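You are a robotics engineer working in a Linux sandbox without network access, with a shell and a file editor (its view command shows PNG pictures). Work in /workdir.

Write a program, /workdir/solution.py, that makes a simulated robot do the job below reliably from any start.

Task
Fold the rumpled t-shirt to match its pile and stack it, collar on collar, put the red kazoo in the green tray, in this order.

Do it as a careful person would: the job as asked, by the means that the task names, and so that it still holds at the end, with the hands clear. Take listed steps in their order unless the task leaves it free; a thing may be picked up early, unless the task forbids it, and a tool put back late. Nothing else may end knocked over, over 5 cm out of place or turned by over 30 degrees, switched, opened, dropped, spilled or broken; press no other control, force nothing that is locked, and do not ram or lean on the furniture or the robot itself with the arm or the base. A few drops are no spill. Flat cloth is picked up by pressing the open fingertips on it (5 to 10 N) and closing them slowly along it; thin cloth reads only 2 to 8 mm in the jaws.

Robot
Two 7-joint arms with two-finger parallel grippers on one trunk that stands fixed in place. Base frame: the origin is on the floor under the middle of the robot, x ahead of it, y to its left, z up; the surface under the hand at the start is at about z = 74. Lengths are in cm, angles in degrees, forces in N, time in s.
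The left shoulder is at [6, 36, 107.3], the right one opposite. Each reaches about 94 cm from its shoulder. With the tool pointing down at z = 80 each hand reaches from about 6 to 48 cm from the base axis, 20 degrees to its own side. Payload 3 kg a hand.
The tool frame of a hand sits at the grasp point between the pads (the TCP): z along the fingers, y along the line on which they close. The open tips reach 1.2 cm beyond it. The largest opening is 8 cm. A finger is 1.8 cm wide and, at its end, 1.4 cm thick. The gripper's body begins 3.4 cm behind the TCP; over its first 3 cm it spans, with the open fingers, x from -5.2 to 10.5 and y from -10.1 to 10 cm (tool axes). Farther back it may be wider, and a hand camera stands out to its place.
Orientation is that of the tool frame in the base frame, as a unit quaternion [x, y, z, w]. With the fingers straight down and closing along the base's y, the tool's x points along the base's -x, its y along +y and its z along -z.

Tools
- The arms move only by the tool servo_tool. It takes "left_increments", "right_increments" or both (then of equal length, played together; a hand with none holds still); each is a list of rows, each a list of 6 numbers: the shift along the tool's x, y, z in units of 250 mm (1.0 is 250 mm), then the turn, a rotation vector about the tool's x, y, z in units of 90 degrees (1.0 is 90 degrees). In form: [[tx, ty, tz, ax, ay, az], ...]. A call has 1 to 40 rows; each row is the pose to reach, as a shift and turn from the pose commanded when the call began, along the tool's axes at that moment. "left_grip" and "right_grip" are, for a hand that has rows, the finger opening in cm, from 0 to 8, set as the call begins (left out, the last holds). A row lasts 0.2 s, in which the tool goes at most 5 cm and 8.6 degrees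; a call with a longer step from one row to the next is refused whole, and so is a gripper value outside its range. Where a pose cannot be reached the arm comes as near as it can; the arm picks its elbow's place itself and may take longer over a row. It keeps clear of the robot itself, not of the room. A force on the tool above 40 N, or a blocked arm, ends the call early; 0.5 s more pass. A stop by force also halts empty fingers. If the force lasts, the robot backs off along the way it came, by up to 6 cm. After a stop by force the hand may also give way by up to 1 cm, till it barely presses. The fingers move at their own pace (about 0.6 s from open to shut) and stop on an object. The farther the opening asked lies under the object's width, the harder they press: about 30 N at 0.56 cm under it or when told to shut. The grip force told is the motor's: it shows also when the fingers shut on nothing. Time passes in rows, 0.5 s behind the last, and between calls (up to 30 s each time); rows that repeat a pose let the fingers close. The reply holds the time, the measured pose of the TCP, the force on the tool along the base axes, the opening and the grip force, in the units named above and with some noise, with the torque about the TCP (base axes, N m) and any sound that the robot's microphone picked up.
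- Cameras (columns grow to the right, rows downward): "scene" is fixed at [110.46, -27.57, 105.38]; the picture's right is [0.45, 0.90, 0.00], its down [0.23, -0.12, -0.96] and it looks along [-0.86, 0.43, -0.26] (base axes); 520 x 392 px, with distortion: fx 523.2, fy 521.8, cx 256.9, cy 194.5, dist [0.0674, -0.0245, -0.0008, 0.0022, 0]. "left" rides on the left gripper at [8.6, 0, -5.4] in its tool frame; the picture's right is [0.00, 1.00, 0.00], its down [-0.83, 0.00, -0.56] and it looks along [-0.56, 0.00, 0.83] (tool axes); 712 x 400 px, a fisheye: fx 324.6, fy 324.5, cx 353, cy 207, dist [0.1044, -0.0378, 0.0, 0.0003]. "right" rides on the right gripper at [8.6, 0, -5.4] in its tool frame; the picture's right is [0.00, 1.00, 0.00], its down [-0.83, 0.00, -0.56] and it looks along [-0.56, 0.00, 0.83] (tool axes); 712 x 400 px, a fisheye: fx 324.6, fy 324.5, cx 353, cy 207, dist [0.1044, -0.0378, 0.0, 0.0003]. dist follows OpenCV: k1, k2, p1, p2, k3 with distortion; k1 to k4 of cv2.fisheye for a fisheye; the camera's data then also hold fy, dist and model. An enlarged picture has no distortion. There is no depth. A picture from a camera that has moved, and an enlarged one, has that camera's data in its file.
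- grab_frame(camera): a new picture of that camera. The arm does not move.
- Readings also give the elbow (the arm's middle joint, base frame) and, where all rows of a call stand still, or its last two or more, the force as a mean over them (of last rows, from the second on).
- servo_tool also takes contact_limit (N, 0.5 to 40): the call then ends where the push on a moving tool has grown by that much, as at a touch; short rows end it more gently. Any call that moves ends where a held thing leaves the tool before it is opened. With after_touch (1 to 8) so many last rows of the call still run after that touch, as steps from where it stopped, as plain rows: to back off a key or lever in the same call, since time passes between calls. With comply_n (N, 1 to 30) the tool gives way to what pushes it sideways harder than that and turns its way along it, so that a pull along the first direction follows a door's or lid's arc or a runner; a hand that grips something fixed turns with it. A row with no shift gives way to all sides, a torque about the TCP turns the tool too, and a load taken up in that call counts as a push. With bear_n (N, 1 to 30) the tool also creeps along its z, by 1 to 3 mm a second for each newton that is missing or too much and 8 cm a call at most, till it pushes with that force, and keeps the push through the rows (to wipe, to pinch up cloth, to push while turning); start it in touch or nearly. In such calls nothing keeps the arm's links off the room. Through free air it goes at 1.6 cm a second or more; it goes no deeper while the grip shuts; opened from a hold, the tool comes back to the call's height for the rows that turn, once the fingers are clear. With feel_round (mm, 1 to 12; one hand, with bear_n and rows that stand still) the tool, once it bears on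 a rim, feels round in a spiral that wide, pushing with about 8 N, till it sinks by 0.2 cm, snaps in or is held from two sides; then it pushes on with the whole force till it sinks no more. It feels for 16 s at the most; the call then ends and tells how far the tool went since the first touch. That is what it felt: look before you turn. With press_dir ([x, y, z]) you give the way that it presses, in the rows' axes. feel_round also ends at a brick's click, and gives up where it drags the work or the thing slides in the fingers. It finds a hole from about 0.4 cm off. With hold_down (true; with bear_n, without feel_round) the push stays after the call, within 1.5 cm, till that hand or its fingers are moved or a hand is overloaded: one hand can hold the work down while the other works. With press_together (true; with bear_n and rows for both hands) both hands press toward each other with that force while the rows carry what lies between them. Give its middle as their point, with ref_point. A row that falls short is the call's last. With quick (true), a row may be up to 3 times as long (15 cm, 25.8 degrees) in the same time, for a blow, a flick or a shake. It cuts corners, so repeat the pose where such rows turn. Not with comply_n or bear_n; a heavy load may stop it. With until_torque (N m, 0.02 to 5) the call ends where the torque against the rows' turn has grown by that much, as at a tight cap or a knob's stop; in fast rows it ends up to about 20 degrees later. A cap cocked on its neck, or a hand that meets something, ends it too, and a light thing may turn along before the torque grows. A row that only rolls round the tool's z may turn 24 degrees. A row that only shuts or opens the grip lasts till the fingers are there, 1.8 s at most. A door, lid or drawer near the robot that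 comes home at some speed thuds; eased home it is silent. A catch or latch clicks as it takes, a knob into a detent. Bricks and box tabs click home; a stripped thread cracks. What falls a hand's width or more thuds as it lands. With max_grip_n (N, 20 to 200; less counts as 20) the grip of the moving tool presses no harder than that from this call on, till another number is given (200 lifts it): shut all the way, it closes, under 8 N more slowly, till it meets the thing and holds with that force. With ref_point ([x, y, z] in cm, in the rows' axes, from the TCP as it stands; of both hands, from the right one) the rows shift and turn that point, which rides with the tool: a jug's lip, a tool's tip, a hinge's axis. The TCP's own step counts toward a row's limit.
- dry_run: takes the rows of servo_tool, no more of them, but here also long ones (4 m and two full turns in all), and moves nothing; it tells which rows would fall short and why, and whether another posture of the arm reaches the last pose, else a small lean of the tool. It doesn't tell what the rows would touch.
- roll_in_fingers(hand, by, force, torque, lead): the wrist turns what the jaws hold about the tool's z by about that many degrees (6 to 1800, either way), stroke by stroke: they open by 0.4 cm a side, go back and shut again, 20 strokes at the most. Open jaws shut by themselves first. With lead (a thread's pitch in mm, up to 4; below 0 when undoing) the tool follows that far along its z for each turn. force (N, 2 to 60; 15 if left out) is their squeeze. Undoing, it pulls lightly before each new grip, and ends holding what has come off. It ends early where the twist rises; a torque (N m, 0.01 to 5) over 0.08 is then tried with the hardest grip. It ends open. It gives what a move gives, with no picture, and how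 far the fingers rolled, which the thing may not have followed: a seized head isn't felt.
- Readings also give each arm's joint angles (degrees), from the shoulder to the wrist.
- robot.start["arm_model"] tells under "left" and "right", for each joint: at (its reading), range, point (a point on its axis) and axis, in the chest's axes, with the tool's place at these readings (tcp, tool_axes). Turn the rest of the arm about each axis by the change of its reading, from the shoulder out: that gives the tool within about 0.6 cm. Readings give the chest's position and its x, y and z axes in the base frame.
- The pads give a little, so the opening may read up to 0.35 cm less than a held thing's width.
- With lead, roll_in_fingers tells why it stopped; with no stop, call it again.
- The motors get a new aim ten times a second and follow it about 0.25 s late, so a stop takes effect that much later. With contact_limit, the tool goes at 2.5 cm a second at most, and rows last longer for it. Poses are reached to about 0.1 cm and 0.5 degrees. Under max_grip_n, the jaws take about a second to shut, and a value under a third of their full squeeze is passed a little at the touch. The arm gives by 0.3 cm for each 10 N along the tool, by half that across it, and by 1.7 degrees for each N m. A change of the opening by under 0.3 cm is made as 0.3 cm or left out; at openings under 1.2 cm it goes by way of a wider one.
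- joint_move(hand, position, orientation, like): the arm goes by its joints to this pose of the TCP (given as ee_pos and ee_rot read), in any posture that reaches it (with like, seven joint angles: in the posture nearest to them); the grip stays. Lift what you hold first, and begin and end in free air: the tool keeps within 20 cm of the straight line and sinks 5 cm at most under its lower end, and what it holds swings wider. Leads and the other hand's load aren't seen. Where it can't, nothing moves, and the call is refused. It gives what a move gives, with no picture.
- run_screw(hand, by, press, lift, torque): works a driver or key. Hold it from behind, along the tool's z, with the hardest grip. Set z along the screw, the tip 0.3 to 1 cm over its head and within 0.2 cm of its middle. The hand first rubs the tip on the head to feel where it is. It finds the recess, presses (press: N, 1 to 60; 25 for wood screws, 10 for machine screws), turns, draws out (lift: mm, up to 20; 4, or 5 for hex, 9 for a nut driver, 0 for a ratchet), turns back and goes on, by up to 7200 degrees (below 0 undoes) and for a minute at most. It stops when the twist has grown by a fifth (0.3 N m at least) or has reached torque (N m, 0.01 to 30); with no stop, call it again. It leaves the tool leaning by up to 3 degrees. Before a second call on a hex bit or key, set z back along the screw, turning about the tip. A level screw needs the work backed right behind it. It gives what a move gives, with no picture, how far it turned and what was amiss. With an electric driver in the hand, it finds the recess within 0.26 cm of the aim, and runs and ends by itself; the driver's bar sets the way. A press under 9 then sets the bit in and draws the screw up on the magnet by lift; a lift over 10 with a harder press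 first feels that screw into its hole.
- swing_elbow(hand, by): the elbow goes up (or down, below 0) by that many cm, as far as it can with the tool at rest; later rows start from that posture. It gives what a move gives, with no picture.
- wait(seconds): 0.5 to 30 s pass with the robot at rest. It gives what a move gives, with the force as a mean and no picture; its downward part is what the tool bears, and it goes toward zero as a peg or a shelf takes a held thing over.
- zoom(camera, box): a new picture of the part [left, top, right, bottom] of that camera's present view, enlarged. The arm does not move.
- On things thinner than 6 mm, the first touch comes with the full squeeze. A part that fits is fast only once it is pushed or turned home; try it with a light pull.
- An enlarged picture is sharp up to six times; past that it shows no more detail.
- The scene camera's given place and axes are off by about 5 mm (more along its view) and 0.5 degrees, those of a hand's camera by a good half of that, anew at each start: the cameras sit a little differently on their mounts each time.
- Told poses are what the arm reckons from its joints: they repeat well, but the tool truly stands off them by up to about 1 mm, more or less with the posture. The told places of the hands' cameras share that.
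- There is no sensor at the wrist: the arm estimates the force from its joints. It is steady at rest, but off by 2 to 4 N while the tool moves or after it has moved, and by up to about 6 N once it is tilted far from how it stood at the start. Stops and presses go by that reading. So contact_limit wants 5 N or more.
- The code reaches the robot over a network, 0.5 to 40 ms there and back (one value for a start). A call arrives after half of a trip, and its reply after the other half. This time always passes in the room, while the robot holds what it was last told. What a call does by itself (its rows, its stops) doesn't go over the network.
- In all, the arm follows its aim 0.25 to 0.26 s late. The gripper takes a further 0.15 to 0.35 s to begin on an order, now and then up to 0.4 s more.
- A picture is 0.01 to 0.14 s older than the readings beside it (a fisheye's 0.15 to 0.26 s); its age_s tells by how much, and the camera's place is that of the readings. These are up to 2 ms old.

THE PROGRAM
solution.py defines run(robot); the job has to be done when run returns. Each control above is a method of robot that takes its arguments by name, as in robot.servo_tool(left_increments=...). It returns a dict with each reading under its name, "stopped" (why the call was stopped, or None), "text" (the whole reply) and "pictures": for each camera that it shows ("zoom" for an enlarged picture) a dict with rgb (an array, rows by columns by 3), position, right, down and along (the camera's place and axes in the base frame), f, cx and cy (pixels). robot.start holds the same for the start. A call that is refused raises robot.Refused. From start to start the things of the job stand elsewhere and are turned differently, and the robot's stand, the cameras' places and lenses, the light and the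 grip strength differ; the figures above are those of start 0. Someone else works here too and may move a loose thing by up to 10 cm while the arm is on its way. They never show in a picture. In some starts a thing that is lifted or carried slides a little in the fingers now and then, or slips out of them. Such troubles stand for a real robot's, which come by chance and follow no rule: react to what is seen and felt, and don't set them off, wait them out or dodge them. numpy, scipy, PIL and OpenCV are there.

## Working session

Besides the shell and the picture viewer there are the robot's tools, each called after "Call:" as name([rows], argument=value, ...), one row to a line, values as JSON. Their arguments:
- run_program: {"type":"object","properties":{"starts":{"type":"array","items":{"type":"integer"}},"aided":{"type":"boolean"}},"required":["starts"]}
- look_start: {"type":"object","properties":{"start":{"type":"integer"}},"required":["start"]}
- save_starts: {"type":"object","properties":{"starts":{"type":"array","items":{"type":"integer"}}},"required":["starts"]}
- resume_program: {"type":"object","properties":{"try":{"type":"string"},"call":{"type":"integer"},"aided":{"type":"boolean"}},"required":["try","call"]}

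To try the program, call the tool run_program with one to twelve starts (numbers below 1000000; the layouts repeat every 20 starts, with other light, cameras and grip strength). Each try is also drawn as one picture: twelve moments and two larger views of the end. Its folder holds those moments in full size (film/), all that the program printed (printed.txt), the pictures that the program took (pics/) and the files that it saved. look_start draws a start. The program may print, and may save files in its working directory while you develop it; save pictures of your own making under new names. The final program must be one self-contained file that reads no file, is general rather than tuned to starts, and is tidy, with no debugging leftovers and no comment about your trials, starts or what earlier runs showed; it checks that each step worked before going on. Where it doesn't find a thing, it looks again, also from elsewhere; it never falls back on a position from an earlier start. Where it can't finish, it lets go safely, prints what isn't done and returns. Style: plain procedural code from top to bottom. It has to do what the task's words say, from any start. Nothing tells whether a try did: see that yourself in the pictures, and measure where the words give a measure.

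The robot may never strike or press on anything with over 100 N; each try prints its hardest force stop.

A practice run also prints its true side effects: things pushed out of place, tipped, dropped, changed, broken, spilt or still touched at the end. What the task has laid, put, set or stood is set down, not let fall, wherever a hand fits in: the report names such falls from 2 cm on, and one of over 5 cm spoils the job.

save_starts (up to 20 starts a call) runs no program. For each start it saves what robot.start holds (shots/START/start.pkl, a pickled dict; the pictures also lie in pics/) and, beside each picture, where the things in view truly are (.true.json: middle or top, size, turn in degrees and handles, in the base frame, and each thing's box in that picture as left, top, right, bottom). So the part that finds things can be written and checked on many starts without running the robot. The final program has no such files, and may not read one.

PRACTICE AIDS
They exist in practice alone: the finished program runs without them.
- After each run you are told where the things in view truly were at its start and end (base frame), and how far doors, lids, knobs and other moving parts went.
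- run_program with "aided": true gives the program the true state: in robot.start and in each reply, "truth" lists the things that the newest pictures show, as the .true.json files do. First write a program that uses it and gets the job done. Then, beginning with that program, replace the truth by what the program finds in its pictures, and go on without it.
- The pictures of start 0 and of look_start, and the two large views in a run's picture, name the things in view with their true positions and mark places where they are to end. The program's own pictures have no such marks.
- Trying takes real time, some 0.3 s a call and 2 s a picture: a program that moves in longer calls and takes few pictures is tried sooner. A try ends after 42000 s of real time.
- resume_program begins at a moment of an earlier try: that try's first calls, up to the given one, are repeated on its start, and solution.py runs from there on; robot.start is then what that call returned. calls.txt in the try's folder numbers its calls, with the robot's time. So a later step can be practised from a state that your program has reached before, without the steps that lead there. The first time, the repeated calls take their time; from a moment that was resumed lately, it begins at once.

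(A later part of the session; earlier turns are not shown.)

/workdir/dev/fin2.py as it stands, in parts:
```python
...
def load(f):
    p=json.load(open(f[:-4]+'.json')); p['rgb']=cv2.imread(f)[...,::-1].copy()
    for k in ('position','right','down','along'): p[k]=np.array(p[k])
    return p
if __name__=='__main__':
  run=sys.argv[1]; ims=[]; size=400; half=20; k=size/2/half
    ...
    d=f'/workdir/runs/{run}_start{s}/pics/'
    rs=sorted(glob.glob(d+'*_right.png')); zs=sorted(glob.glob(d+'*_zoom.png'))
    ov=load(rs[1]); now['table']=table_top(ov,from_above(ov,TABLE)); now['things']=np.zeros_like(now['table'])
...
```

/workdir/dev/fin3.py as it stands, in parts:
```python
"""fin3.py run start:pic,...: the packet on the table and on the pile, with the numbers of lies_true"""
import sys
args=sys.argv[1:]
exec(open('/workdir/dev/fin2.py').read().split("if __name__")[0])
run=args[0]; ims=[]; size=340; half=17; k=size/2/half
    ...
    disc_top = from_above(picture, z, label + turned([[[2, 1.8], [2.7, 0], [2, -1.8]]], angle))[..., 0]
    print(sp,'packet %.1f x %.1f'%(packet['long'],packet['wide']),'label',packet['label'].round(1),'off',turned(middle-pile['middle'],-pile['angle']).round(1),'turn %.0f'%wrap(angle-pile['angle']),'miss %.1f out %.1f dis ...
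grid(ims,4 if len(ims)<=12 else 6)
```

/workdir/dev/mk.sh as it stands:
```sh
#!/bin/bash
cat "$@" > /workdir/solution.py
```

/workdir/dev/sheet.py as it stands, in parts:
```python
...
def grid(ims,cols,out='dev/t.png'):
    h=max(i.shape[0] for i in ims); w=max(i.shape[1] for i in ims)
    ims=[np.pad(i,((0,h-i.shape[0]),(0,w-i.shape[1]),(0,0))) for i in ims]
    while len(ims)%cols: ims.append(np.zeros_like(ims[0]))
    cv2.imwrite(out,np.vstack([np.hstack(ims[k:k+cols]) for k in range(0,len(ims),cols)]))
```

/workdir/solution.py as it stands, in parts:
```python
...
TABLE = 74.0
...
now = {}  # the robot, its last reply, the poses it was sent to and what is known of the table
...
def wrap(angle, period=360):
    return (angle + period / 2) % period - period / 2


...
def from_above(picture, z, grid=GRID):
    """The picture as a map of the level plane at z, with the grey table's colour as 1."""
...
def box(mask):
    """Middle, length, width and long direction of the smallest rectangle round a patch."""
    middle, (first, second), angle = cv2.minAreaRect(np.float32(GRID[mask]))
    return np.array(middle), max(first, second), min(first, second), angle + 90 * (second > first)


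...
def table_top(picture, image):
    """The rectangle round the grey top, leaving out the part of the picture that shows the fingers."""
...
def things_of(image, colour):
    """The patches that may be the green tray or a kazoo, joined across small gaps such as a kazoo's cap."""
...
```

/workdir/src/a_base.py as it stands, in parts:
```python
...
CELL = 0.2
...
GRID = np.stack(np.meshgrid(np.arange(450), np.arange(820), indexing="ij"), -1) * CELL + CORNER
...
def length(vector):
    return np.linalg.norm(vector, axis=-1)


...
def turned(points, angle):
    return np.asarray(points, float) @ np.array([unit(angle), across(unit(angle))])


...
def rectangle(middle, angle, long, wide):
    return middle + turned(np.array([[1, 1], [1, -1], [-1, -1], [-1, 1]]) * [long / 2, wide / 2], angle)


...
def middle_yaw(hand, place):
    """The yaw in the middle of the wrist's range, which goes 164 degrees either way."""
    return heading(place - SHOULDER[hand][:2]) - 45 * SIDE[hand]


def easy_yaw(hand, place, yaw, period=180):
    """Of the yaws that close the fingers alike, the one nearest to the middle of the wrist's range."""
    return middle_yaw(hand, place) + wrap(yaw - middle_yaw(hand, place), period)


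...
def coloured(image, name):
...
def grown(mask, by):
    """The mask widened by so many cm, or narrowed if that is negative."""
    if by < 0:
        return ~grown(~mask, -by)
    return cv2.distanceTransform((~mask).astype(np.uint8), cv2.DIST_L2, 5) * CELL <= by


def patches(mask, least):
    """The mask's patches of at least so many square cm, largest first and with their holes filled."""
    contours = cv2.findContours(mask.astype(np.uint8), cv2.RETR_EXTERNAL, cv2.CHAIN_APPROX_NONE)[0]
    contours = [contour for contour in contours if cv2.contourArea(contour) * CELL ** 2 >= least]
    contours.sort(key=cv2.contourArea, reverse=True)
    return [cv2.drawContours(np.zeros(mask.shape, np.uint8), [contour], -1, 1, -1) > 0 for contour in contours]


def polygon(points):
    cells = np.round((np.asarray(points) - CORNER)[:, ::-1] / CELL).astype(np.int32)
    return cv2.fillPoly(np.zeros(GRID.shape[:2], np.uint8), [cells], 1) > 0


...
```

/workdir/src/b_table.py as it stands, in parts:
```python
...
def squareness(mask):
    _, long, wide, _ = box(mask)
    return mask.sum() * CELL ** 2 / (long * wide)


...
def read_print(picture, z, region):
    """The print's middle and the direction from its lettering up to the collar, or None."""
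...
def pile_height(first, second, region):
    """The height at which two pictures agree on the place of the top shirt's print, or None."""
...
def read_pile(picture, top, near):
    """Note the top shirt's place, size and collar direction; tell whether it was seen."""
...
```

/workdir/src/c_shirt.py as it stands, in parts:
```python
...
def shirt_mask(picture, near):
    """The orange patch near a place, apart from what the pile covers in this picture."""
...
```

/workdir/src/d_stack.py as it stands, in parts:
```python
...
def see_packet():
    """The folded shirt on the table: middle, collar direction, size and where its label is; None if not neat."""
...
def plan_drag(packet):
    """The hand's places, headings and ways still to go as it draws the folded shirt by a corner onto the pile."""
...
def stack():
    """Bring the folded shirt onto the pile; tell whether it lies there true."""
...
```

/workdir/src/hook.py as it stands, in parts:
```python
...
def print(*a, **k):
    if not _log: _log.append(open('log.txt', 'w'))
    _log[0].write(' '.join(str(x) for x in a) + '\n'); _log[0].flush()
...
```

View /workdir/dev/t.png

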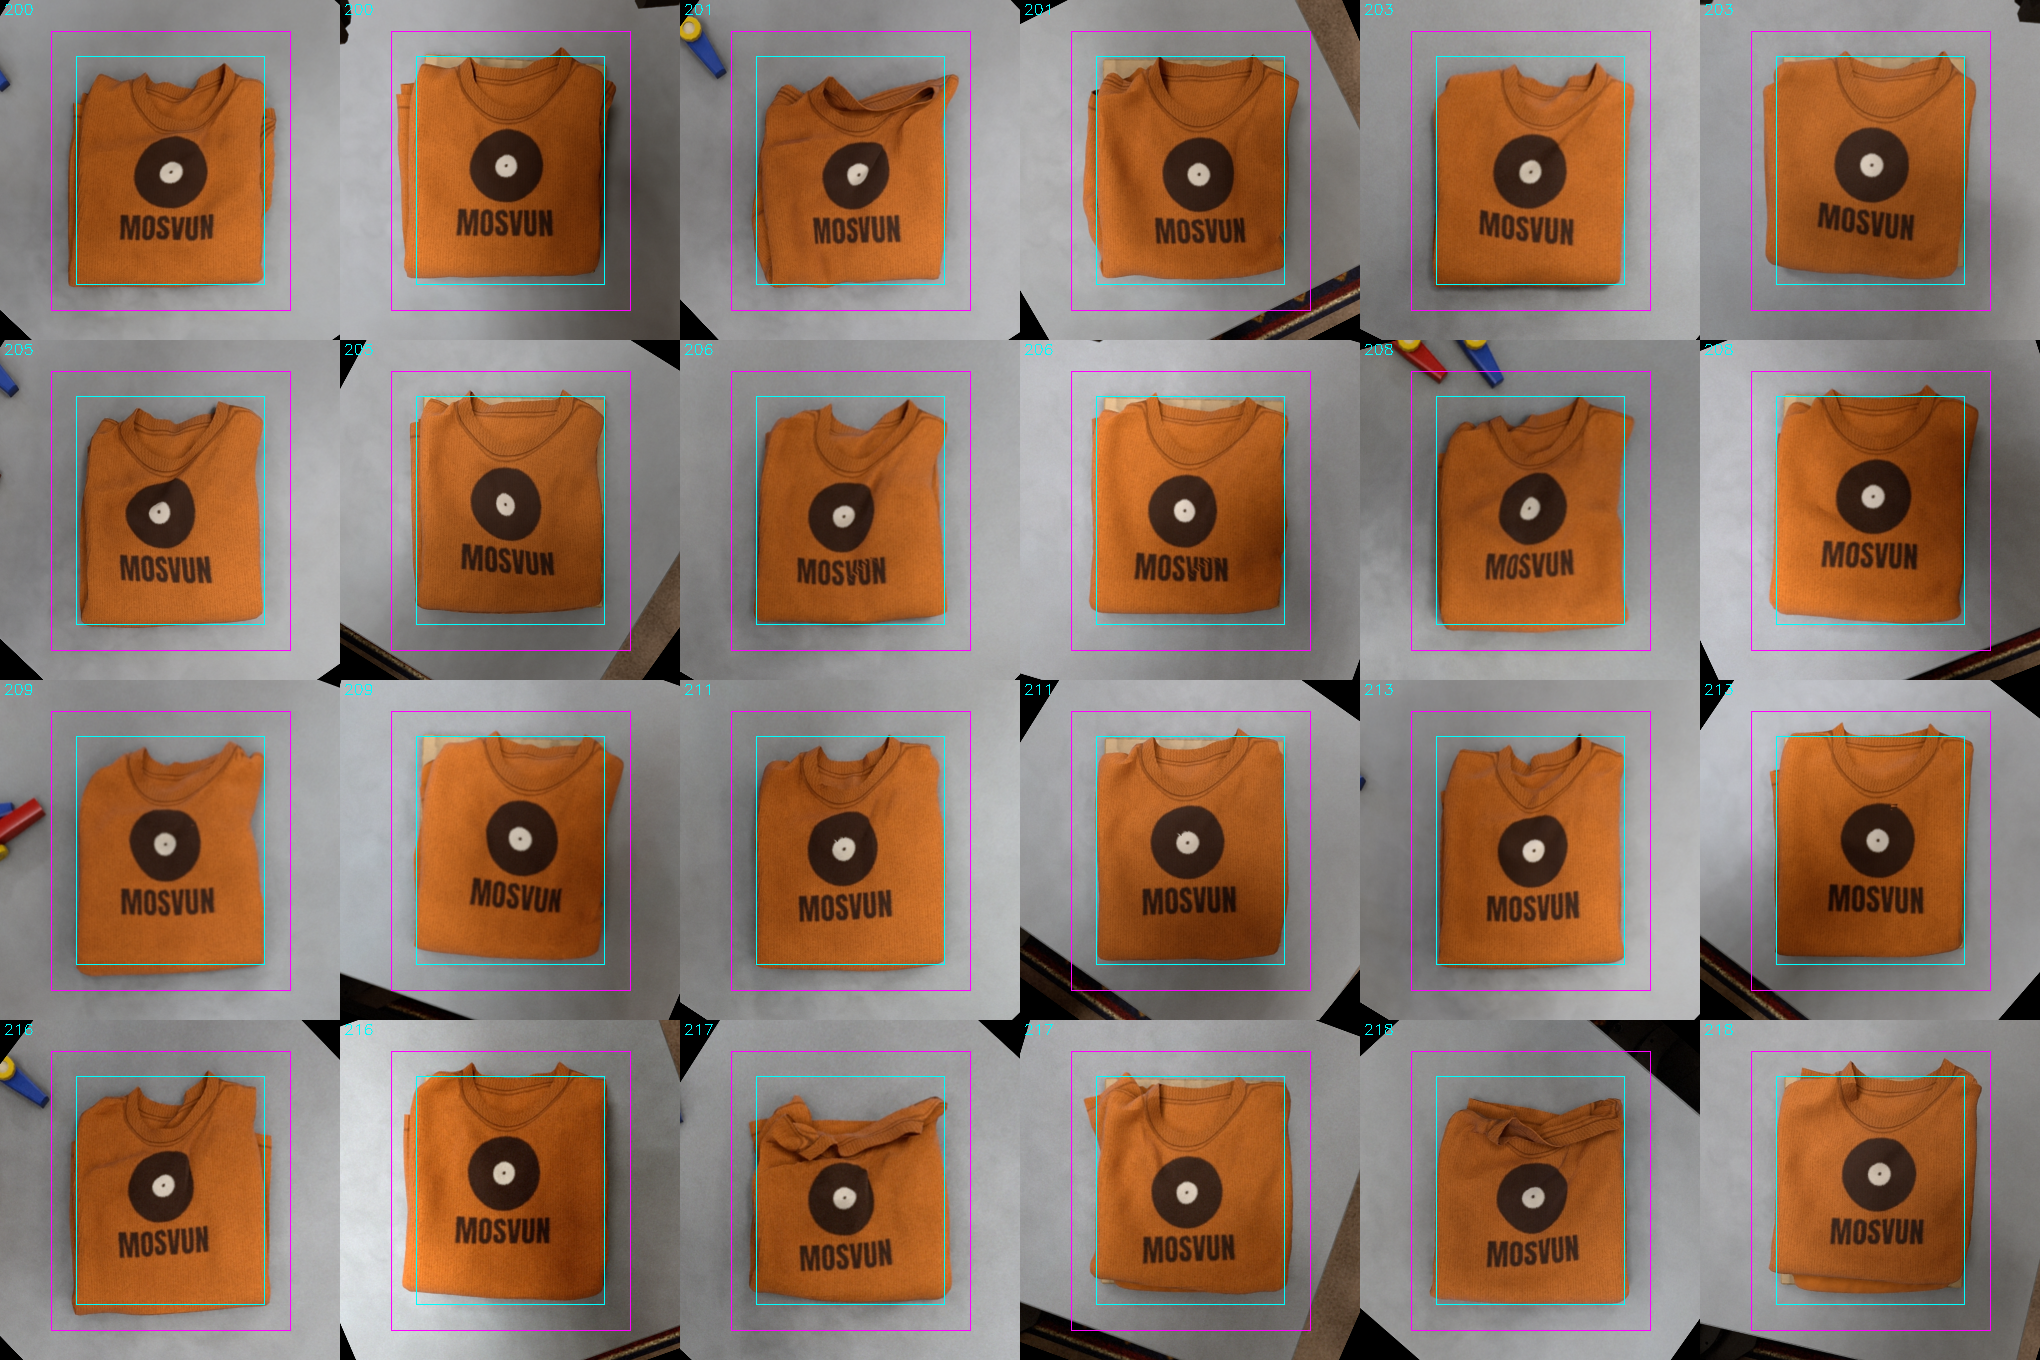

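```bash
cd /workdir; awk '{c+=($4=="servo_tool"||$4=="grab_frame"||$4=="zoom")} 1' runs/023_start205/calls.txt | awk '$2>385 && $2<470' | tr '\n' ';'; echo; cat src/mk.sh; cat dev/ed.py; cat src/hook.py; ls runs/021_start42 | head -12; cat > dev/blue.py <<'EOF'
import glob,pickle,numpy as np
exec(open('/workdir/solution.py').read())
for d in sorted(glob.glob('/workdir/runs/021_start*')+glob.glob('/workdir/runs/017_start*')+glob.glob('/workdir/runs/020_start*')):
    f=sorted(glob.glob(d+'/p*survey*.pkl'))
    if not f: continue
    pic,T,H=pickle.load(open(f[-1],'rb')); now['table']=table_top(pic,from_above(pic,TABLE))
    t=[t for t in T if t['name']=='blue kazoo']
    b=[box(p) for p in things_of(from_above(pic,TABLE+1.2),'blue')]
    print(d[-11:],len(b),[((x[0]-t[0]['centre'][:2]).round(1).tolist(),round(x[1],1),round(x[2],1),round(wrap(x[3]-t[0]['yaw'],180))) for x in b] if t else None)
EOF
python dev/blue.py
```

```text
163 389.3 s servo_tool;164 392.6 s servo_tool;165 399.1 s servo_tool;166 401.5 s servo_tool;167 401.5 s zoom;168 401.8 s dry_run;169 405.2 s servo_tool;170 411.6 s servo_tool;171 414.9 s servo_tool;172 417.0 s servo_tool;173 419.2 s servo_tool;174 419.3 s zoom;175 419.5 s dry_run;176 422.7 s servo_tool;177 424.4 s servo_tool;178 425.1 s servo_tool;179 427.0 s servo_tool;180 432.1 s servo_tool;181 435.9 s servo_tool;182 440.0 s servo_tool;183 442.5 s servo_tool;184 442.5 s grab_frame;185 446.1 s servo_tool;186 452.1 s joint_move;187 454.3 s joint_move;188 454.3 s zoom;189 454.9 s dry_run;190 456.2 s servo_tool;191 456.2 s zoom;192 456.7 s dry_run;193 456.7 s dry_run;194 458.1 s servo_tool;195 458.1 s zoom;196 458.6 s dry_run;197 458.6 s dry_run;198 459.9 s servo_tool;199 459.9 s zoom;200 460.4 s dry_run;201 460.4 s dry_run;202 461.7 s servo_tool;203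 461.7 s zoom;204 462.3 s dry_run;205 463.8 s servo_tool;206 463.8 s zoom;207 464.4 s dry_run;208 467.4 s servo_tool;
#!/bin/bash
# mk.sh dev : with the log hook; mk.sh : the final file
cd /workdir/src; F="a_base.py b_table.py c_shirt.py d_cloth.py d_fold.py d_stack.py e_kazoo.py f_run.py"
if [ "$1" = dev ]; then cat $F $2 hook.py > ../solution.py; else cat $F | grep -v -E '^\s*note\(|# dev$' > ../solution.py; fi
def sub(f,a,b):
    s=open('/workdir/src/'+f).read(); assert s.count(a)==1,(f,a,s.count(a)); open('/workdir/src/'+f,'w').write(s.replace(a,b))
def between(f,a,b,new):
    s=open('/workdir/src/'+f).read(); i=s.index(a); j=s.index(b,i) if b else len(s); open('/workdir/src/'+f,'w').write(s[:i]+new+s[j:])


# ======== development harness ========
import os, pickle, time, traceback
cv2.setNumThreads(1)
_log = []; LIMIT = 420
def print(*a, **k):
    if not _log: _log.append(open('log.txt', 'w'))
    _log[0].write(' '.join(str(x) for x in a) + '\n'); _log[0].flush()
note = print
class Spy:
    def __init__(s, robot):
        s.r = robot; s.start = robot.start; s.Refused = robot.Refused; s.n = 0; s.t = 0; s.T = robot.start.get('truth'); s.cpu = time.process_time()
    def __getattr__(s, name):
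        def call(**k):
            import sys
            f = sys._getframe(1); names = []
            while f and f.f_code.co_name != 'run': names.append(f.f_code.co_name); f = f.f_back
            t = time.time(); cpu = time.process_time() - s.cpu
            if s.t > LIMIT and name in ('zoom', 'grab_frame') and 'spread' in names: raise Failed('dev time limit')
            try: r = getattr(s.r, name)(**k)
            except s.Refused as e: print('  REFUSED', name, e); raise
            s.n += 1; s.cpu = time.process_time()
            s.t = r.get('time_s', s.t)
            who = '<'.join(n for n in names[:4] if n not in ('move', 'snap', 'travel', 'reachable'))
            if name == 'dry_run':
                if 'short' in r['text']: print(f'[{s.n}] DRY {who}', r['text'][:260].replace('\n', ' '))
                return r
            if r.get('pictures') and name in ('grab_frame', 'zoom'):
                s.T = r.get('truth'); pic = next(iter(r['pictures'].values()))
                pickle.dump((pic, s.T, {h: now[h] for h in HANDS}), open(f'p{s.n:03d}_{names[1] if len(names)>1 else ""}.pkl', 'wb'))
                T = [x for x in s.T or [] if x['name'] == 'orange t-shirt']
                print(f'[{s.n}] PIC {who} cpu {cpu:.1f}', {k: v for k, v in T[0].items() if k not in ('name',)} if T else '', 'PILE', [(t['centre'], t['yaw']) for t in s.T or [] if t['name'].startswith('folded') and t['centre'][2] > 76.5])
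                if 'kazoo' in who: print('  true', [(t['name'][:5], t['centre'], t['yaw'], t['tilt']) for t in s.T or [] if ('kazoo' in t['name'] or 'tray' in t['name']) and 'centre' in t])
            else:
                out = []
                for h in HANDS:
                    if h + '_increments' in k:
                        rows = k[h + '_increments']; e = np.array(r[h + '_ee_pos']) - (now[h][:3] + frame(now[h]).apply(np.array(rows[-1][:3]) * 25))
                        out.append(f"{h[0]}{np.round(r[h+'_ee_pos'],1).tolist()} e{np.round(e,1).tolist()} F{r[h+'_ft_force']} g{r[h+'_finger_gap']}/{r[h+'_finger_force']} J{np.round(r[h+'_joint angles']).astype(int).tolist()} E{np.round(r.get(h+'_elbow',0)).astype(int).tolist()}".replace(', ', ','))
                if name == 'joint_move': h = k['hand']; out = []; print('  JOINT', h, np.round(k['position'], 1), r[h + '_ee_pos'], np.round(r[h + '_joint angles']), r.get(h + '_elbow'))
                extra = [l for l in r['text'].split('\n') if l and 'joints allow' not in l and not l.startswith(('left_', 'right_', 'time_s', 'chest'))]
                print(f"[{s.n}] t{r['time_s']} n{len(rows) if out else 0} real{time.time()-t:.0f} cpu{cpu:.1f} {who}", ' '.join(out), extra or '', 'STOP' if r['stopped'] else '')
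            return r
        return call
_run = run
def run(robot):
    now['id'] = int(os.getcwd().split('start')[-1].split('_')[0])
    try: _run(Spy(robot))
    except Exception: print(traceback.format_exc())
calls.txt
film.png
log.txt
p002_survey.pkl
p004_look.pkl
p006_see_shirt.pkl
p012_hang_and_spread.pkl
p021_see_shirt.pkl
p027_hang_and_spread.pkl
p036_see_shirt.pkl
p046_see_shirt.pkl
p048_see_shirt.pkl
017_start23 1 [([-0.8, 0.3], 11.8, 2.4, 4)]
017_start24 1 [([0.2, -0.2], 11.8, 2.4, 1)]
017_start25 1 [([0.1, 0.2], 11.8, 2.3, 0)]
017_start27 1 [([0.7, -0.2], 11.6, 2.4, -1)]
017_start28 1 [([-0.3, -0.1], 11.7, 2.4, -3)]
017_start30 1 [([-0.3, 0.0], 11.4, 2.4, 3)]
017_start31 1 [([-0.9, 0.1], 11.4, 2.2, 5)]
017_start32 1 [([-0.0, 0.5], 11.8, 2.5, -2)]
017_start34 1 [([-1.0, -0.3], 11.8, 2.3, 0)]
017_start35 1 [([-0.5, -0.1], 11.8, 2.2, 2)]
017_start37 1 [([-0.0, 0.2], 11.9, 2.5, 3)]
017_start39 1 [([0.0, -0.7], 11.5, 2.4, 3)]
/020_start1 1 [([-0.3, -0.6], 11.6, 2.3, 1)]
020_start12 1 [([-0.7, -0.2], 11.6, 2.5, -4)]
020_start13 1 None
020_start15 1 [([-0.2, 0.5], 11.8, 2.4, 2)]
020_start17 1 [([0.1, -0.4], 11.7, 2.4, -1)]
020_start19 1 [([-0.0, -0.2], 11.7, 2.4, 2)]
/020_start2 1 None
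/020_start4 1 [([0.0, -0.3], 11.8, 2.4, 1)]
/020_start6 1 [([-0.2, 0.2], 12.0, 2.6, -2)]
/020_start7 1 [([-0.6, 0.4], 11.6, 2.3, -2)]
021_start42 1 None
021_start43 1 [([-1.1, -0.5], 11.8, 2.4, 3)]
021_start44 1 [([0.2, -0.0], 11.8, 2.4, 2)]
021_start46 1 [([-0.4, -1.2], 11.6, 2.5, -2)]
021_start47 1 [([-0.4, -0.2], 11.6, 2.3, -2)]
021_start49 1 [([-0.2, 0.1], 11.9, 2.4, -2)]
021_start50 1 [([0.2, 0.0], 11.8, 2.2, 3)]
021_start52 1 [([-0.6, -0.4], 11.5, 2.5, -3)]
021_start53 1 None
021_start54 1 [([-0.1, -0.1], 11.8, 2.3, 1)]
021_start55 1 [([-0.5, -0.5], 11.8, 2.2, 2)]
021_start59 1 [([-0.2, -0.2], 11.7, 2.3, -2)]
```

```bash
cd /workdir; cat > dev/dr2.py <<'EOF'
import sys
exec(open('/workdir/dev/fin2.py').read().split("if __name__")[0])
d='/workdir/runs/023_start205/pics/'
ov=load(d+'002_right.png'); im=from_above(ov,TABLE); now['table']=table_top(ov,im)
now['things']=grown(np.any(sum([things_of(im,c) for c in ('green','red','blue')],[]),0),0.3)
shirts=sorted(patches(coloured(im,"orange")&now['table'],150),key=squareness)
p1=load(d+'004_right.png'); top=pile_height(ov,p1,grown(shirts[-1],3)); read_pile(p1,top,GRID[shirts[-1]].mean(0)); print(now['pile'])
print(read_pile(load(d+'224_right.png'),top,now['pile']['middle']),now['pile'])
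pk=load(d+'231_zoom.png')
def see_shirt(*a): return pk,shirt_mask(pk,pk['position'][:2])
packet=see_packet(); print(packet)
course=plan_drag(packet); 
middles = np.array([middle_yaw("right", spot) for spot in course[:, :2]])
print(np.column_stack([course,middles,length(course[:,:2]-[6,-36])]).round(0))
place=course[0,:2]
for yaw in easy_yaw("right", place, course[0, 2] + 90) + np.array([-180, 0, 180]):
    yaws = yaw + course[:, 2] - course[0, 2]; print(round(yaw),np.cumprod(abs(yaws - middles) < 150).sum(),(course[:,3]>46).sum(),len(course),(yaws-middles).round()[::3])
EOF
python dev/dr2.py
```

```text
{'middle': array([ 48.80828094, -52.46305084]), 'angle': np.float64(32.38069534301758), 'long': 22.249710083007812, 'wide': 18.884033203125, 'top': np.float64(78.62912324304895), 'label': array([ 48.33592233, -52.57281553])}
True {'middle': array([ 48.81235886, -52.37977982]), 'angle': np.float64(32.00537872314453), 'long': 22.25995445251465, 'wide': 18.761962890625, 'top': np.float64(78.62912324304895), 'label': array([ 48.35045872, -52.54862385])}
{'angle': np.float64(82.40534973144531), 'long': np.float64(22.254563191065962), 'wide': np.float64(18.08911612899483), 'label': array([-0.6727184 , -0.86474239]), 'middle': array([ 49.76978045, -26.86114861])}
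[[  56.  -37.  -60.   64.   44.   50.]
 [  58.  -36.  -53.   63.   44.   52.]
 [  60.  -36.  -46.   63.   46.   54.]
 [  62.  -34.  -39.   62.   47.   56.]
 [  64.  -33.  -32.   62.   48.   58.]
 [  65.  -31.  -25.   61.   50.   59.]
 [  67.  -29.  -18.   60.   51.   61.]
 [  68.  -27.  -11.   60.   53.   62.]
 [  69.  -25.   -4.   59.   55.   64.]
 [  69.  -23.    3.   58.   56.   65.]
 [  70.  -21.   10.   58.   58.   65.]
 [  70.  -19.   17.   57.   60.   66.]
 [  70.  -16.   24.   57.   62.   66.]
 [  69.  -14.   31.   56.   64.   67.]
 [  68.  -12.   38.   55.   66.   67.]
 [  67.  -10.   45.   55.   68.   67.]
 [  66.   -8.   52.   54.   70.   66.]
 [  65.   -6.   59.   54.   72.   66.]
 [  63.   -5.   65.   53.   74.   65.]
 [  61.   -3.   72.   52.   76.   64.]
 [  59.   -2.   79.   52.   77.   63.]
 [  57.   -1.   86.   51.   79.   62.]
 [  55.   -1.   93.   51.   81.   60.]
 [  55.    2.   93.   48.   83.   62.]
 [  57.    2.   86.   47.   82.   64.]
 [  59.    3.   80.   47.   81.   66.]
 [  61.    3.   73.   46.   80.   68.]
 [  64.    2.   66.   46.   79.   69.]
 [  66.    2.   59.   45.   77.   71.]
 [  68.    1.   52.   44.   76.   72.]
 [  70.    0.   45.   44.   75.   74.]
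 [  72.   -1.   38.   43.   73.   75.]
 [  74.   -2.   31.   43.   71.   76.]
 [  75.   -4.   24.   42.   70.   76.]
 [  77.   -6.   17.   41.   68.   77.]
 [  78.   -8.   11.   41.   66.   77.]
 [  79.  -10.    4.   40.   65.   77.]
 [  79.  -12.   -3.   40.   63.   77.]
 [  79.  -14.  -10.   39.   61.   77.]
 [  80.  -16.  -17.   38.   60.   76.]
 [  79.  -19.  -24.   38.   58.   75.]
 [  79.  -21.  -31.   37.   57.   74.]
 [  78.  -23.  -38.   37.   55.   73.]
 [  77.  -25.  -45.   36.   54.   72.]
 [  76.  -27.  -52.   35.   52.   71.]
 [  75.  -29.  -58.   35.   51.   69.]
 [  73.  -30.  -65.   34.   50.   67.]
 [  71.  -32.  -72.   34.   49.   65.]
 [  69.  -33.  -79.   33.   48.   63.]
 [  67.  -34.  -86.   32.   47.   61.]
 [  65.  -34.  -93.   32.   47.   59.]
 [  63.  -35. -100.   31.   46.   57.]
 [  61.  -35. -107.   31.   46.   55.]
 [  58.  -35. -114.   30.   47.   52.]
 [  57.  -38. -114.   27.   43.   51.]
 [  56.  -41. -114.   23.   40.   50.]
 [  54.  -44. -114.   20.   36.   49.]
 [  53.  -47. -114.   17.   32.   48.]
 [  52.  -50. -114.   13.   28.   48.]
 [  50.  -53. -114.   10.   24.   47.]
 [  49.  -56. -114.    7.   20.   47.]
 [  48.  -59. -114.    3.   16.   48.]
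 [  46.  -62. -114.    0.   12.   48.]]
-150 0 27 63 [-193. -176. -159. -144. -128. -113.  -98.  -83.  -85. -103. -119. -135.
 -151. -167. -183. -199. -217. -236. -247. -236. -224.]
30 63 27 63 [-13.   4.  21.  36.  52.  67.  82.  97.  95.  77.  61.  45.  29.  13.
  -3. -19. -37. -56. -67. -56. -44.]
210 0 27 63 [167. 184. 201. 216. 232. 247. 262. 277. 275. 257. 241. 225. 209. 193.
 177. 161. 143. 124. 113. 124. 136.]
```

```bash
cd /workdir; cat > dev/lt.py <<'EOF'
import sys,pickle
exec(open('/workdir/dev/fin2.py').read().split("if __name__")[0])
def cases():
    for sp in '208:124,208:264,208:387,209:276,205:135,200,201,203,205,206,208,209,211,213,216,217,218'.split(','):
        s,n=(sp+':999').split(':')[:2]; n=int(n); d=f'/workdir/runs/023_start{s}/pics/'
        num=lambda f:int(f.split('/')[-1][:3])
        rs=[f for f in sorted(glob.glob(d+'*_right.png')) if num(f)<=n]; zs=[f for f in sorted(glob.glob(d+'*_zoom.png')) if num(f)<=n]
        yield sp,load(rs[1]),load(rs[2]),load([r for r in rs if r<zs[-1]][-1]),load(zs[-2]),load(zs[-1])
    for d in sorted(glob.glob('/workdir/runs/021_start*')):
        fs=sorted(glob.glob(d+'/p*.pkl')); L=lambda f:pickle.load(open(f,'rb'))[0]
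        for i,f in enumerate(fs):
            if 'lies_true' in f: yield d[-2:]+':'+f.split('/')[-1][1:4],L(fs[0]),L(fs[1]),L([g for g in fs[:i] if 'look' in g][-1]),L(fs[i-1]),L(f)
ims=[]; size=280; half=16; k=size/2/half
for sp,ov,p1,before,pk,picture in cases():
    now['table']=table_top(ov,from_above(ov,TABLE)); now['things']=np.zeros_like(now['table'])
    shirts=sorted(patches(coloured(from_above(ov,TABLE),"orange")&now['table'],150),key=squareness)
    top=pile_height(ov,p1,grown(shirts[-1],3)); read_pile(p1,top,GRID[shirts[-1]].mean(0)); read_pile(before,top,now['pile']['middle']); pile=now['pile']
    def see_shirt(*a): return pk,shirt_mask(pk,pk['position'][:2])
    packet=see_packet()
    if packet is None: print(sp,'no packet'); continue
    image = from_above(picture, top + 1.5); z=top+2.3
    found = patches(coloured(image, "orange") & now["table"], 100)
    label, angle = read_print(picture, z, found[0])
    middle = label - turned(packet["label"], angle)
    spots = turned(GRID[found[0]] - pile["middle"], -pile["angle"]) - [0.3,0]
    h=np.array([pile['long']+0.6,pile['wide']])/2
    over=np.array([spots.max(0),-spots.min(0)])-h
    off=turned(middle-pile['middle'],-pile['angle'])-[0.5,0]
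    allowed = (polygon(rectangle(pile["middle"], pile["angle"], pile["long"] + 3, pile["wide"] + 3))
               | polygon(rectangle(middle, angle, packet["long"] + 3, pile["wide"] + 3)))
    body=grown(grown(found[0],-3),3.1); 
    print('%8s'%sp,'over',over.T.ravel().round(1),'size',over.sum(0).round(1),'off',off.round(1),'turn %.0f'%wrap(angle-pile['angle']),'out %.1f'%((found[0] & ~allowed).sum() * CELL ** 2),'sq %.2f'%squareness(found[0]))
    loc=half-np.stack(np.meshgrid(*[np.arange(size)/k]*2,indexing='ij'),-1)
    px=lambda p:np.round((half-np.array(p))[...,::-1]*k).astype(np.int32)
    im=np.clip(from_above(picture,top+1.5,pile['middle']+turned(loc,pile['angle']))[...,::-1]*150,0,255).astype(np.uint8).copy()
    cv2.polylines(im,[px(rectangle([0.3,0],0,*(2*h)))],True,(255,255,0),1); cv2.putText(im,sp,(3,14),0,0.5,(255,255,0),1); ims.append(im)
grid(ims[17:],6)
EOF
python dev/lt.py
```

```text
 208:124 over [ 0.7 -0.6  0.8  1.6] size [0.  2.4] off [ 0.9 -1.4] turn -5 out 0.0 sq 0.91
 208:264 over [ 0.4 -0.7  1.8  1. ] size [-0.3  2.8] off [ 1.2 -0.6] turn 1 out 1.6 sq 0.88
 208:387 over [ 0.  -0.6  0.4  1.3] size [-0.6  1.7] off [ 0.7 -0.8] turn 61 out 0.0 sq 0.93
 209:276 over [ 0.5 -0.4 -0.   1.5] size [0.1 1.4] off [ 0.3 -1.4] turn -6 out 0.0 sq 0.91
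 205:135 over [ 0.4 -0.2  1.7  0.7] size [0.2 2.4] off [ 0.2 -0.3] turn -3 out 0.3 sq 0.88
     200 over [ 0.4 -0.5  1.7  0.9] size [-0.1  2.6] off [0.3 0.4] turn 1 out 0.0 sq 0.87
     201 over [-0.2 -0.2  1.3  1.4] size [-0.3  2.8] off [-0.5 -0.2] turn 2 out 0.0 sq 0.87
     203 over [ 0.1 -0.3  1.3  1.2] size [-0.2  2.4] off [ 0.3 -0.3] turn -7 out 0.0 sq 0.89
     205 over [ 0.2 -0.8  0.6 -0. ] size [-0.6  0.6] off [ 0.5 -0.7] turn -0 out 0.0 sq 0.92
     206 over [-0.  -0.6  0.8  0.5] size [-0.6  1.4] off [ 0.2 -0.2] turn -1 out 0.0 sq 0.92
     208 over [0.6 0.  0.6 1.3] size [0.6 1.9] off [ 0.8 -0.5] turn -1 out 0.0 sq 0.90
     209 over [-0.  -0.2  0.2  1.8] size [-0.2  1.9] off [ 0.2 -1.5] turn -4 out 0.0 sq 0.89
     211 over [0.6 0.  0.2 0.6] size [0.6 0.8] off [ 0.3 -0.5] turn 2 out 0.0 sq 0.91
     213 over [ 0.9 -0.4  0.6  0.9] size [0.5 1.5] off [ 0.7 -0.5] turn -2 out 0.0 sq 0.91
     216 over [ 1.  -0.2  1.4  0.4] size [0.7 1.8] off [ 0.9 -0.1] turn 2 out 0.0 sq 0.92
     217 over [ 0.2 -0.6  1.4  1. ] size [-0.4  2.3] off [ 0.2 -0.3] turn 2 out 0.0 sq 0.88
     218 over [ 1.4 -0.8  0.7  1.8] size [0.6 2.5] off [ 1.8 -0.5] turn 1 out 0.0 sq 0.88
  42:160 over [ 1.  -0.5 -0.4  1.3] size [0.5 0.9] off [ 1.4 -0.4] turn -1 out 0.0 sq 0.90
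  44:092 over [ 0.7 -0.7  0.7  1.6] size [0.  2.3] off [ 1.2 -0.4] turn -0 out 0.0 sq 0.88
  46:144 over [ 0.5 -0.7  0.7  0.2] size [-0.2  0.9] off [ 0.7 -0.2] turn 1 out 0.0 sq 0.91
  47:076 over [ 0.  -0.3 -0.1  0.7] size [-0.3  0.6] off [ 0.2 -0.6] turn 1 out 0.0 sq 0.90
  50:082 over [ 0.2 -0.1  1.4 -0.3] size [0.1 1.1] off [-0.3  0.3] turn 4 out 0.0 sq 0.92
  52:082 over [ 0.3 -0.7  0.6 -0.2] size [-0.3  0.5] off [ 0.4 -0.1] turn -3 out 0.0 sq 0.91
  53:124 over [-0.9  0.   1.7  0.5] size [-0.9  2.2] off [-0.2  0.4] turn 8 out 0.1 sq 0.92
  54:106 over [-0.  -0.7  0.5  0.1] size [-0.7  0.6] off [0.2 0.2] turn 3 out 0.0 sq 0.92
  55:171 over [-0.3  0.7  1.2  0. ] size [0.4 1.2] off [-0.7  0.1] turn 9 out 0.0 sq 0.90
  59:074 over [ 0.  -0.2  1.4  0.3] size [-0.1  1.7] off [-0.5 -0. ] turn 5 out 0.0 sq 0.90
```

View /workdir/dev/t.png

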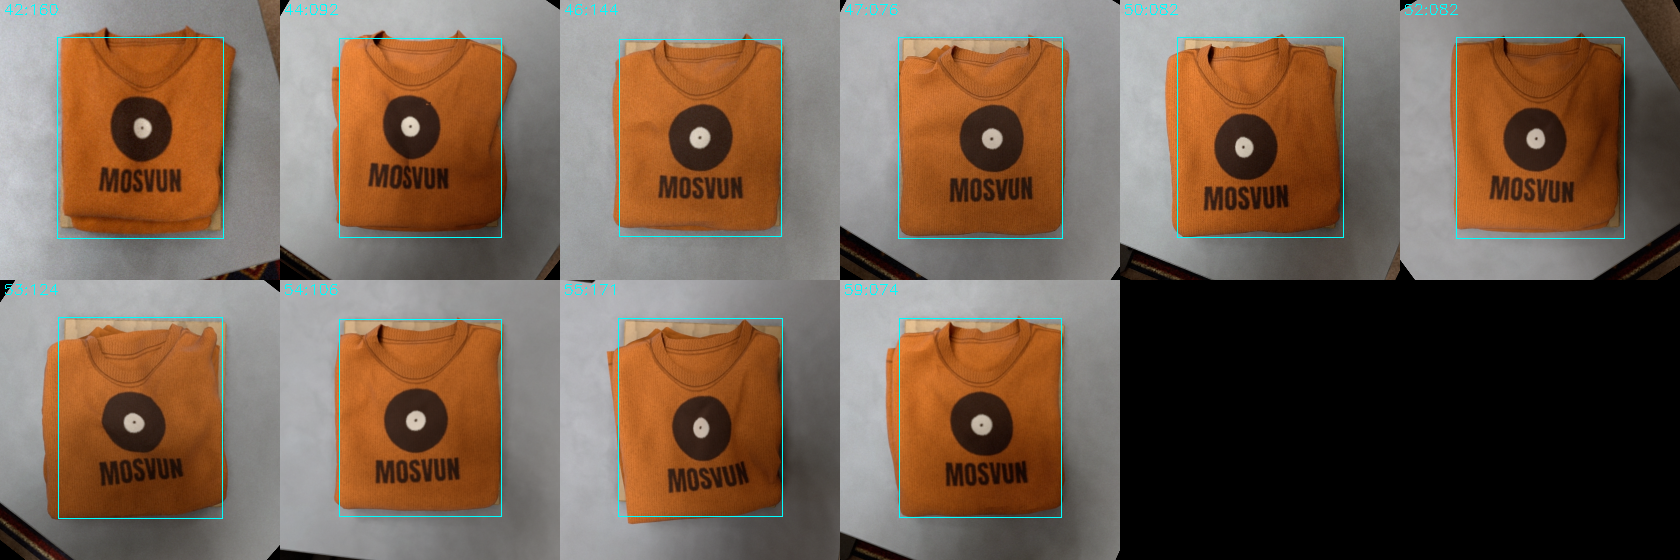

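```bash
cd /workdir; cat > dev/sw.py <<'EOF'
import sys
exec(open('/workdir/dev/fin2.py').read().split("if __name__")[0])
A=[]
for d in sorted(glob.glob(f'/workdir/runs/{sys.argv[1]}_start*/pics/')):
    rs=sorted(glob.glob(d+'*_right.png')); zs=sorted(glob.glob(d+'*_zoom.png'))
    ov=load(rs[1]); now['table']=table_top(ov,from_above(ov,TABLE)); now['things']=np.zeros_like(now['table'])
    shirts=sorted(patches(coloured(from_above(ov,TABLE),"orange")&now['table'],150),key=squareness)
    p1=load(rs[2]); top=pile_height(ov,p1,grown(shirts[-1],3)); read_pile(p1,top,GRID[shirts[-1]].mean(0))
    for z in zs:
        p=load(z); m=shirt_mask(p,p['position'][:2])
        if m is None: continue
        c,l,w,a=box(m)
        if not(38<l<45 and 15<w<24 and squareness(m)>0.78): continue
        v,u=turned(GRID[m]-c,-a).T
        W=lambda s:np.ptp(u[abs(v-s)<1])
        ends=[W(s) for s in(-l/2+0.8,l/2-0.8)]
        sg=1 if ends[0]>ends[1] else -1
        ws=np.array([W(sg*s) for s in np.linspace(-l/2+2.5,l/2-5,7)]); A.append(ws)
        print(z[-25:-9],round(now['pile']['wide'],1),round(l,1),ws.round(1))
print(np.mean(A,0).round(1),np.std(A,0).round(1))
EOF
python dev/sw.py 023
```

```text
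tart200/pics/063 19.2 43.7 [17.1 18.9 18.2 18.3 17.8 18.3 18.3]
tart200/pics/074 19.2 42.7 [19.9 20.6 19.7 19.  18.4 18.7 18.5]
tart201/pics/065 18.9 43.8 [16.7 17.3 17.5 17.5 18.5 19.5 19.4]
tart201/pics/074 18.9 43.7 [18.7 19.2 18.7 17.7 17.4 17.3 17.1]
tart203/pics/090 18.8 43.9 [18.8 18.8 18.2 17.6 17.4 17.4 16.8]
tart203/pics/100 18.8 44.2 [17.  17.3 17.8 18.  18.3 19.4 19.9]
tart203/pics/109 18.8 44.8 [17.2 17.  17.7 17.9 18.4 19.4 20.1]
tart205/pics/113 18.9 44.3 [17.2 17.6 17.6 17.8 18.  18.8 18.2]
tart205/pics/213 18.9 43.5 [19.  18.9 18.1 17.4 16.9 16.7 15.7]
tart205/pics/289 18.9 43.6 [18.5 18.2 17.7 17.6 17.6 17.4 16.5]
tart205/pics/297 18.9 45.0 [18.1 17.8 17.7 17.4 17.3 17.  16.6]
tart206/pics/099 18.7 43.4 [17.8 18.  17.5 16.9 16.9 16.6 15.9]
tart206/pics/108 18.7 43.1 [17.4 17.7 17.9 17.9 18.  18.5 17.7]
tart208/pics/101 19.0 44.4 [18.9 18.8 18.2 18.1 18.1 17.6 17.6]
tart208/pics/243 19.0 43.4 [18.6 18.8 18.2 18.1 19.1 18.8 17.9]
tart208/pics/357 19.0 43.2 [19.  19.  18.4 18.6 18.3 17.5 16.4]
tart208/pics/364 19.0 43.0 [19.1 18.9 18.5 19.1 18.9 18.1 16.9]
tart208/pics/473 19.0 44.4 [19.5 19.2 18.6 18.2 17.8 17.2 16.6]
tart209/pics/145 19.0 43.7 [18.6 18.8 18.5 18.4 18.2 18.1 17.5]
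tart209/pics/154 19.0 43.3 [19.  19.3 18.9 19.  19.  18.2 18.1]
tart209/pics/166 19.0 39.3 [17.5 19.  19.3 19.5 19.3 18.4 17.9]
tart209/pics/248 19.0 43.1 [17.9 18.4 17.8 17.1 16.9 16.5 16.1]
tart209/pics/256 19.0 43.4 [18.5 18.2 17.7 17.  16.6 16.1 16. ]
tart209/pics/382 19.0 43.5 [18.4 18.5 18.1 18.  18.3 17.8 16.2]
tart209/pics/392 19.0 43.7 [18.3 18.6 18.2 18.1 18.2 17.4 16. ]
tart209/pics/404 19.0 42.4 [17.4 18.6 18.5 18.4 18.4 17.6 16. ]
tart211/pics/074 18.6 44.2 [16.  16.7 17.5 17.8 18.  18.7 18.7]
tart211/pics/083 18.6 44.1 [18.2 19.2 18.6 18.4 18.2 17.5 16.8]
tart213/pics/073 18.8 44.1 [17.8 19.1 18.2 17.7 17.6 17.6 16.8]
tart213/pics/082 18.8 43.6 [17.4 17.6 17.7 18.  18.3 19.  19.1]
tart213/pics/091 18.8 43.4 [17.3 17.5 17.7 18.  18.2 18.8 18.9]
tart216/pics/113 19.2 43.7 [17.6 18.  18.4 18.5 18.1 18.7 18.4]
tart216/pics/121 19.2 43.4 [20.3 20.  20.  19.8 18.8 19.2 18.8]
tart217/pics/100 18.7 43.9 [16.6 17.  17.4 17.6 18.1 18.6 18.9]
tart217/pics/109 18.7 43.8 [18.1 17.8 18.4 18.1 18.5 18.7 18.9]
tart218/pics/097 18.8 43.9 [16.  17.4 18.4 18.8 18.7 19.2 18.8]
tart218/pics/106 18.8 44.2 [17.1 17.9 18.6 19.  19.  19.4 19. ]
[18.  18.4 18.2 18.1 18.1 18.1 17.6] [1.  0.9 0.6 0.7 0.6 0.9 1.2]
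```

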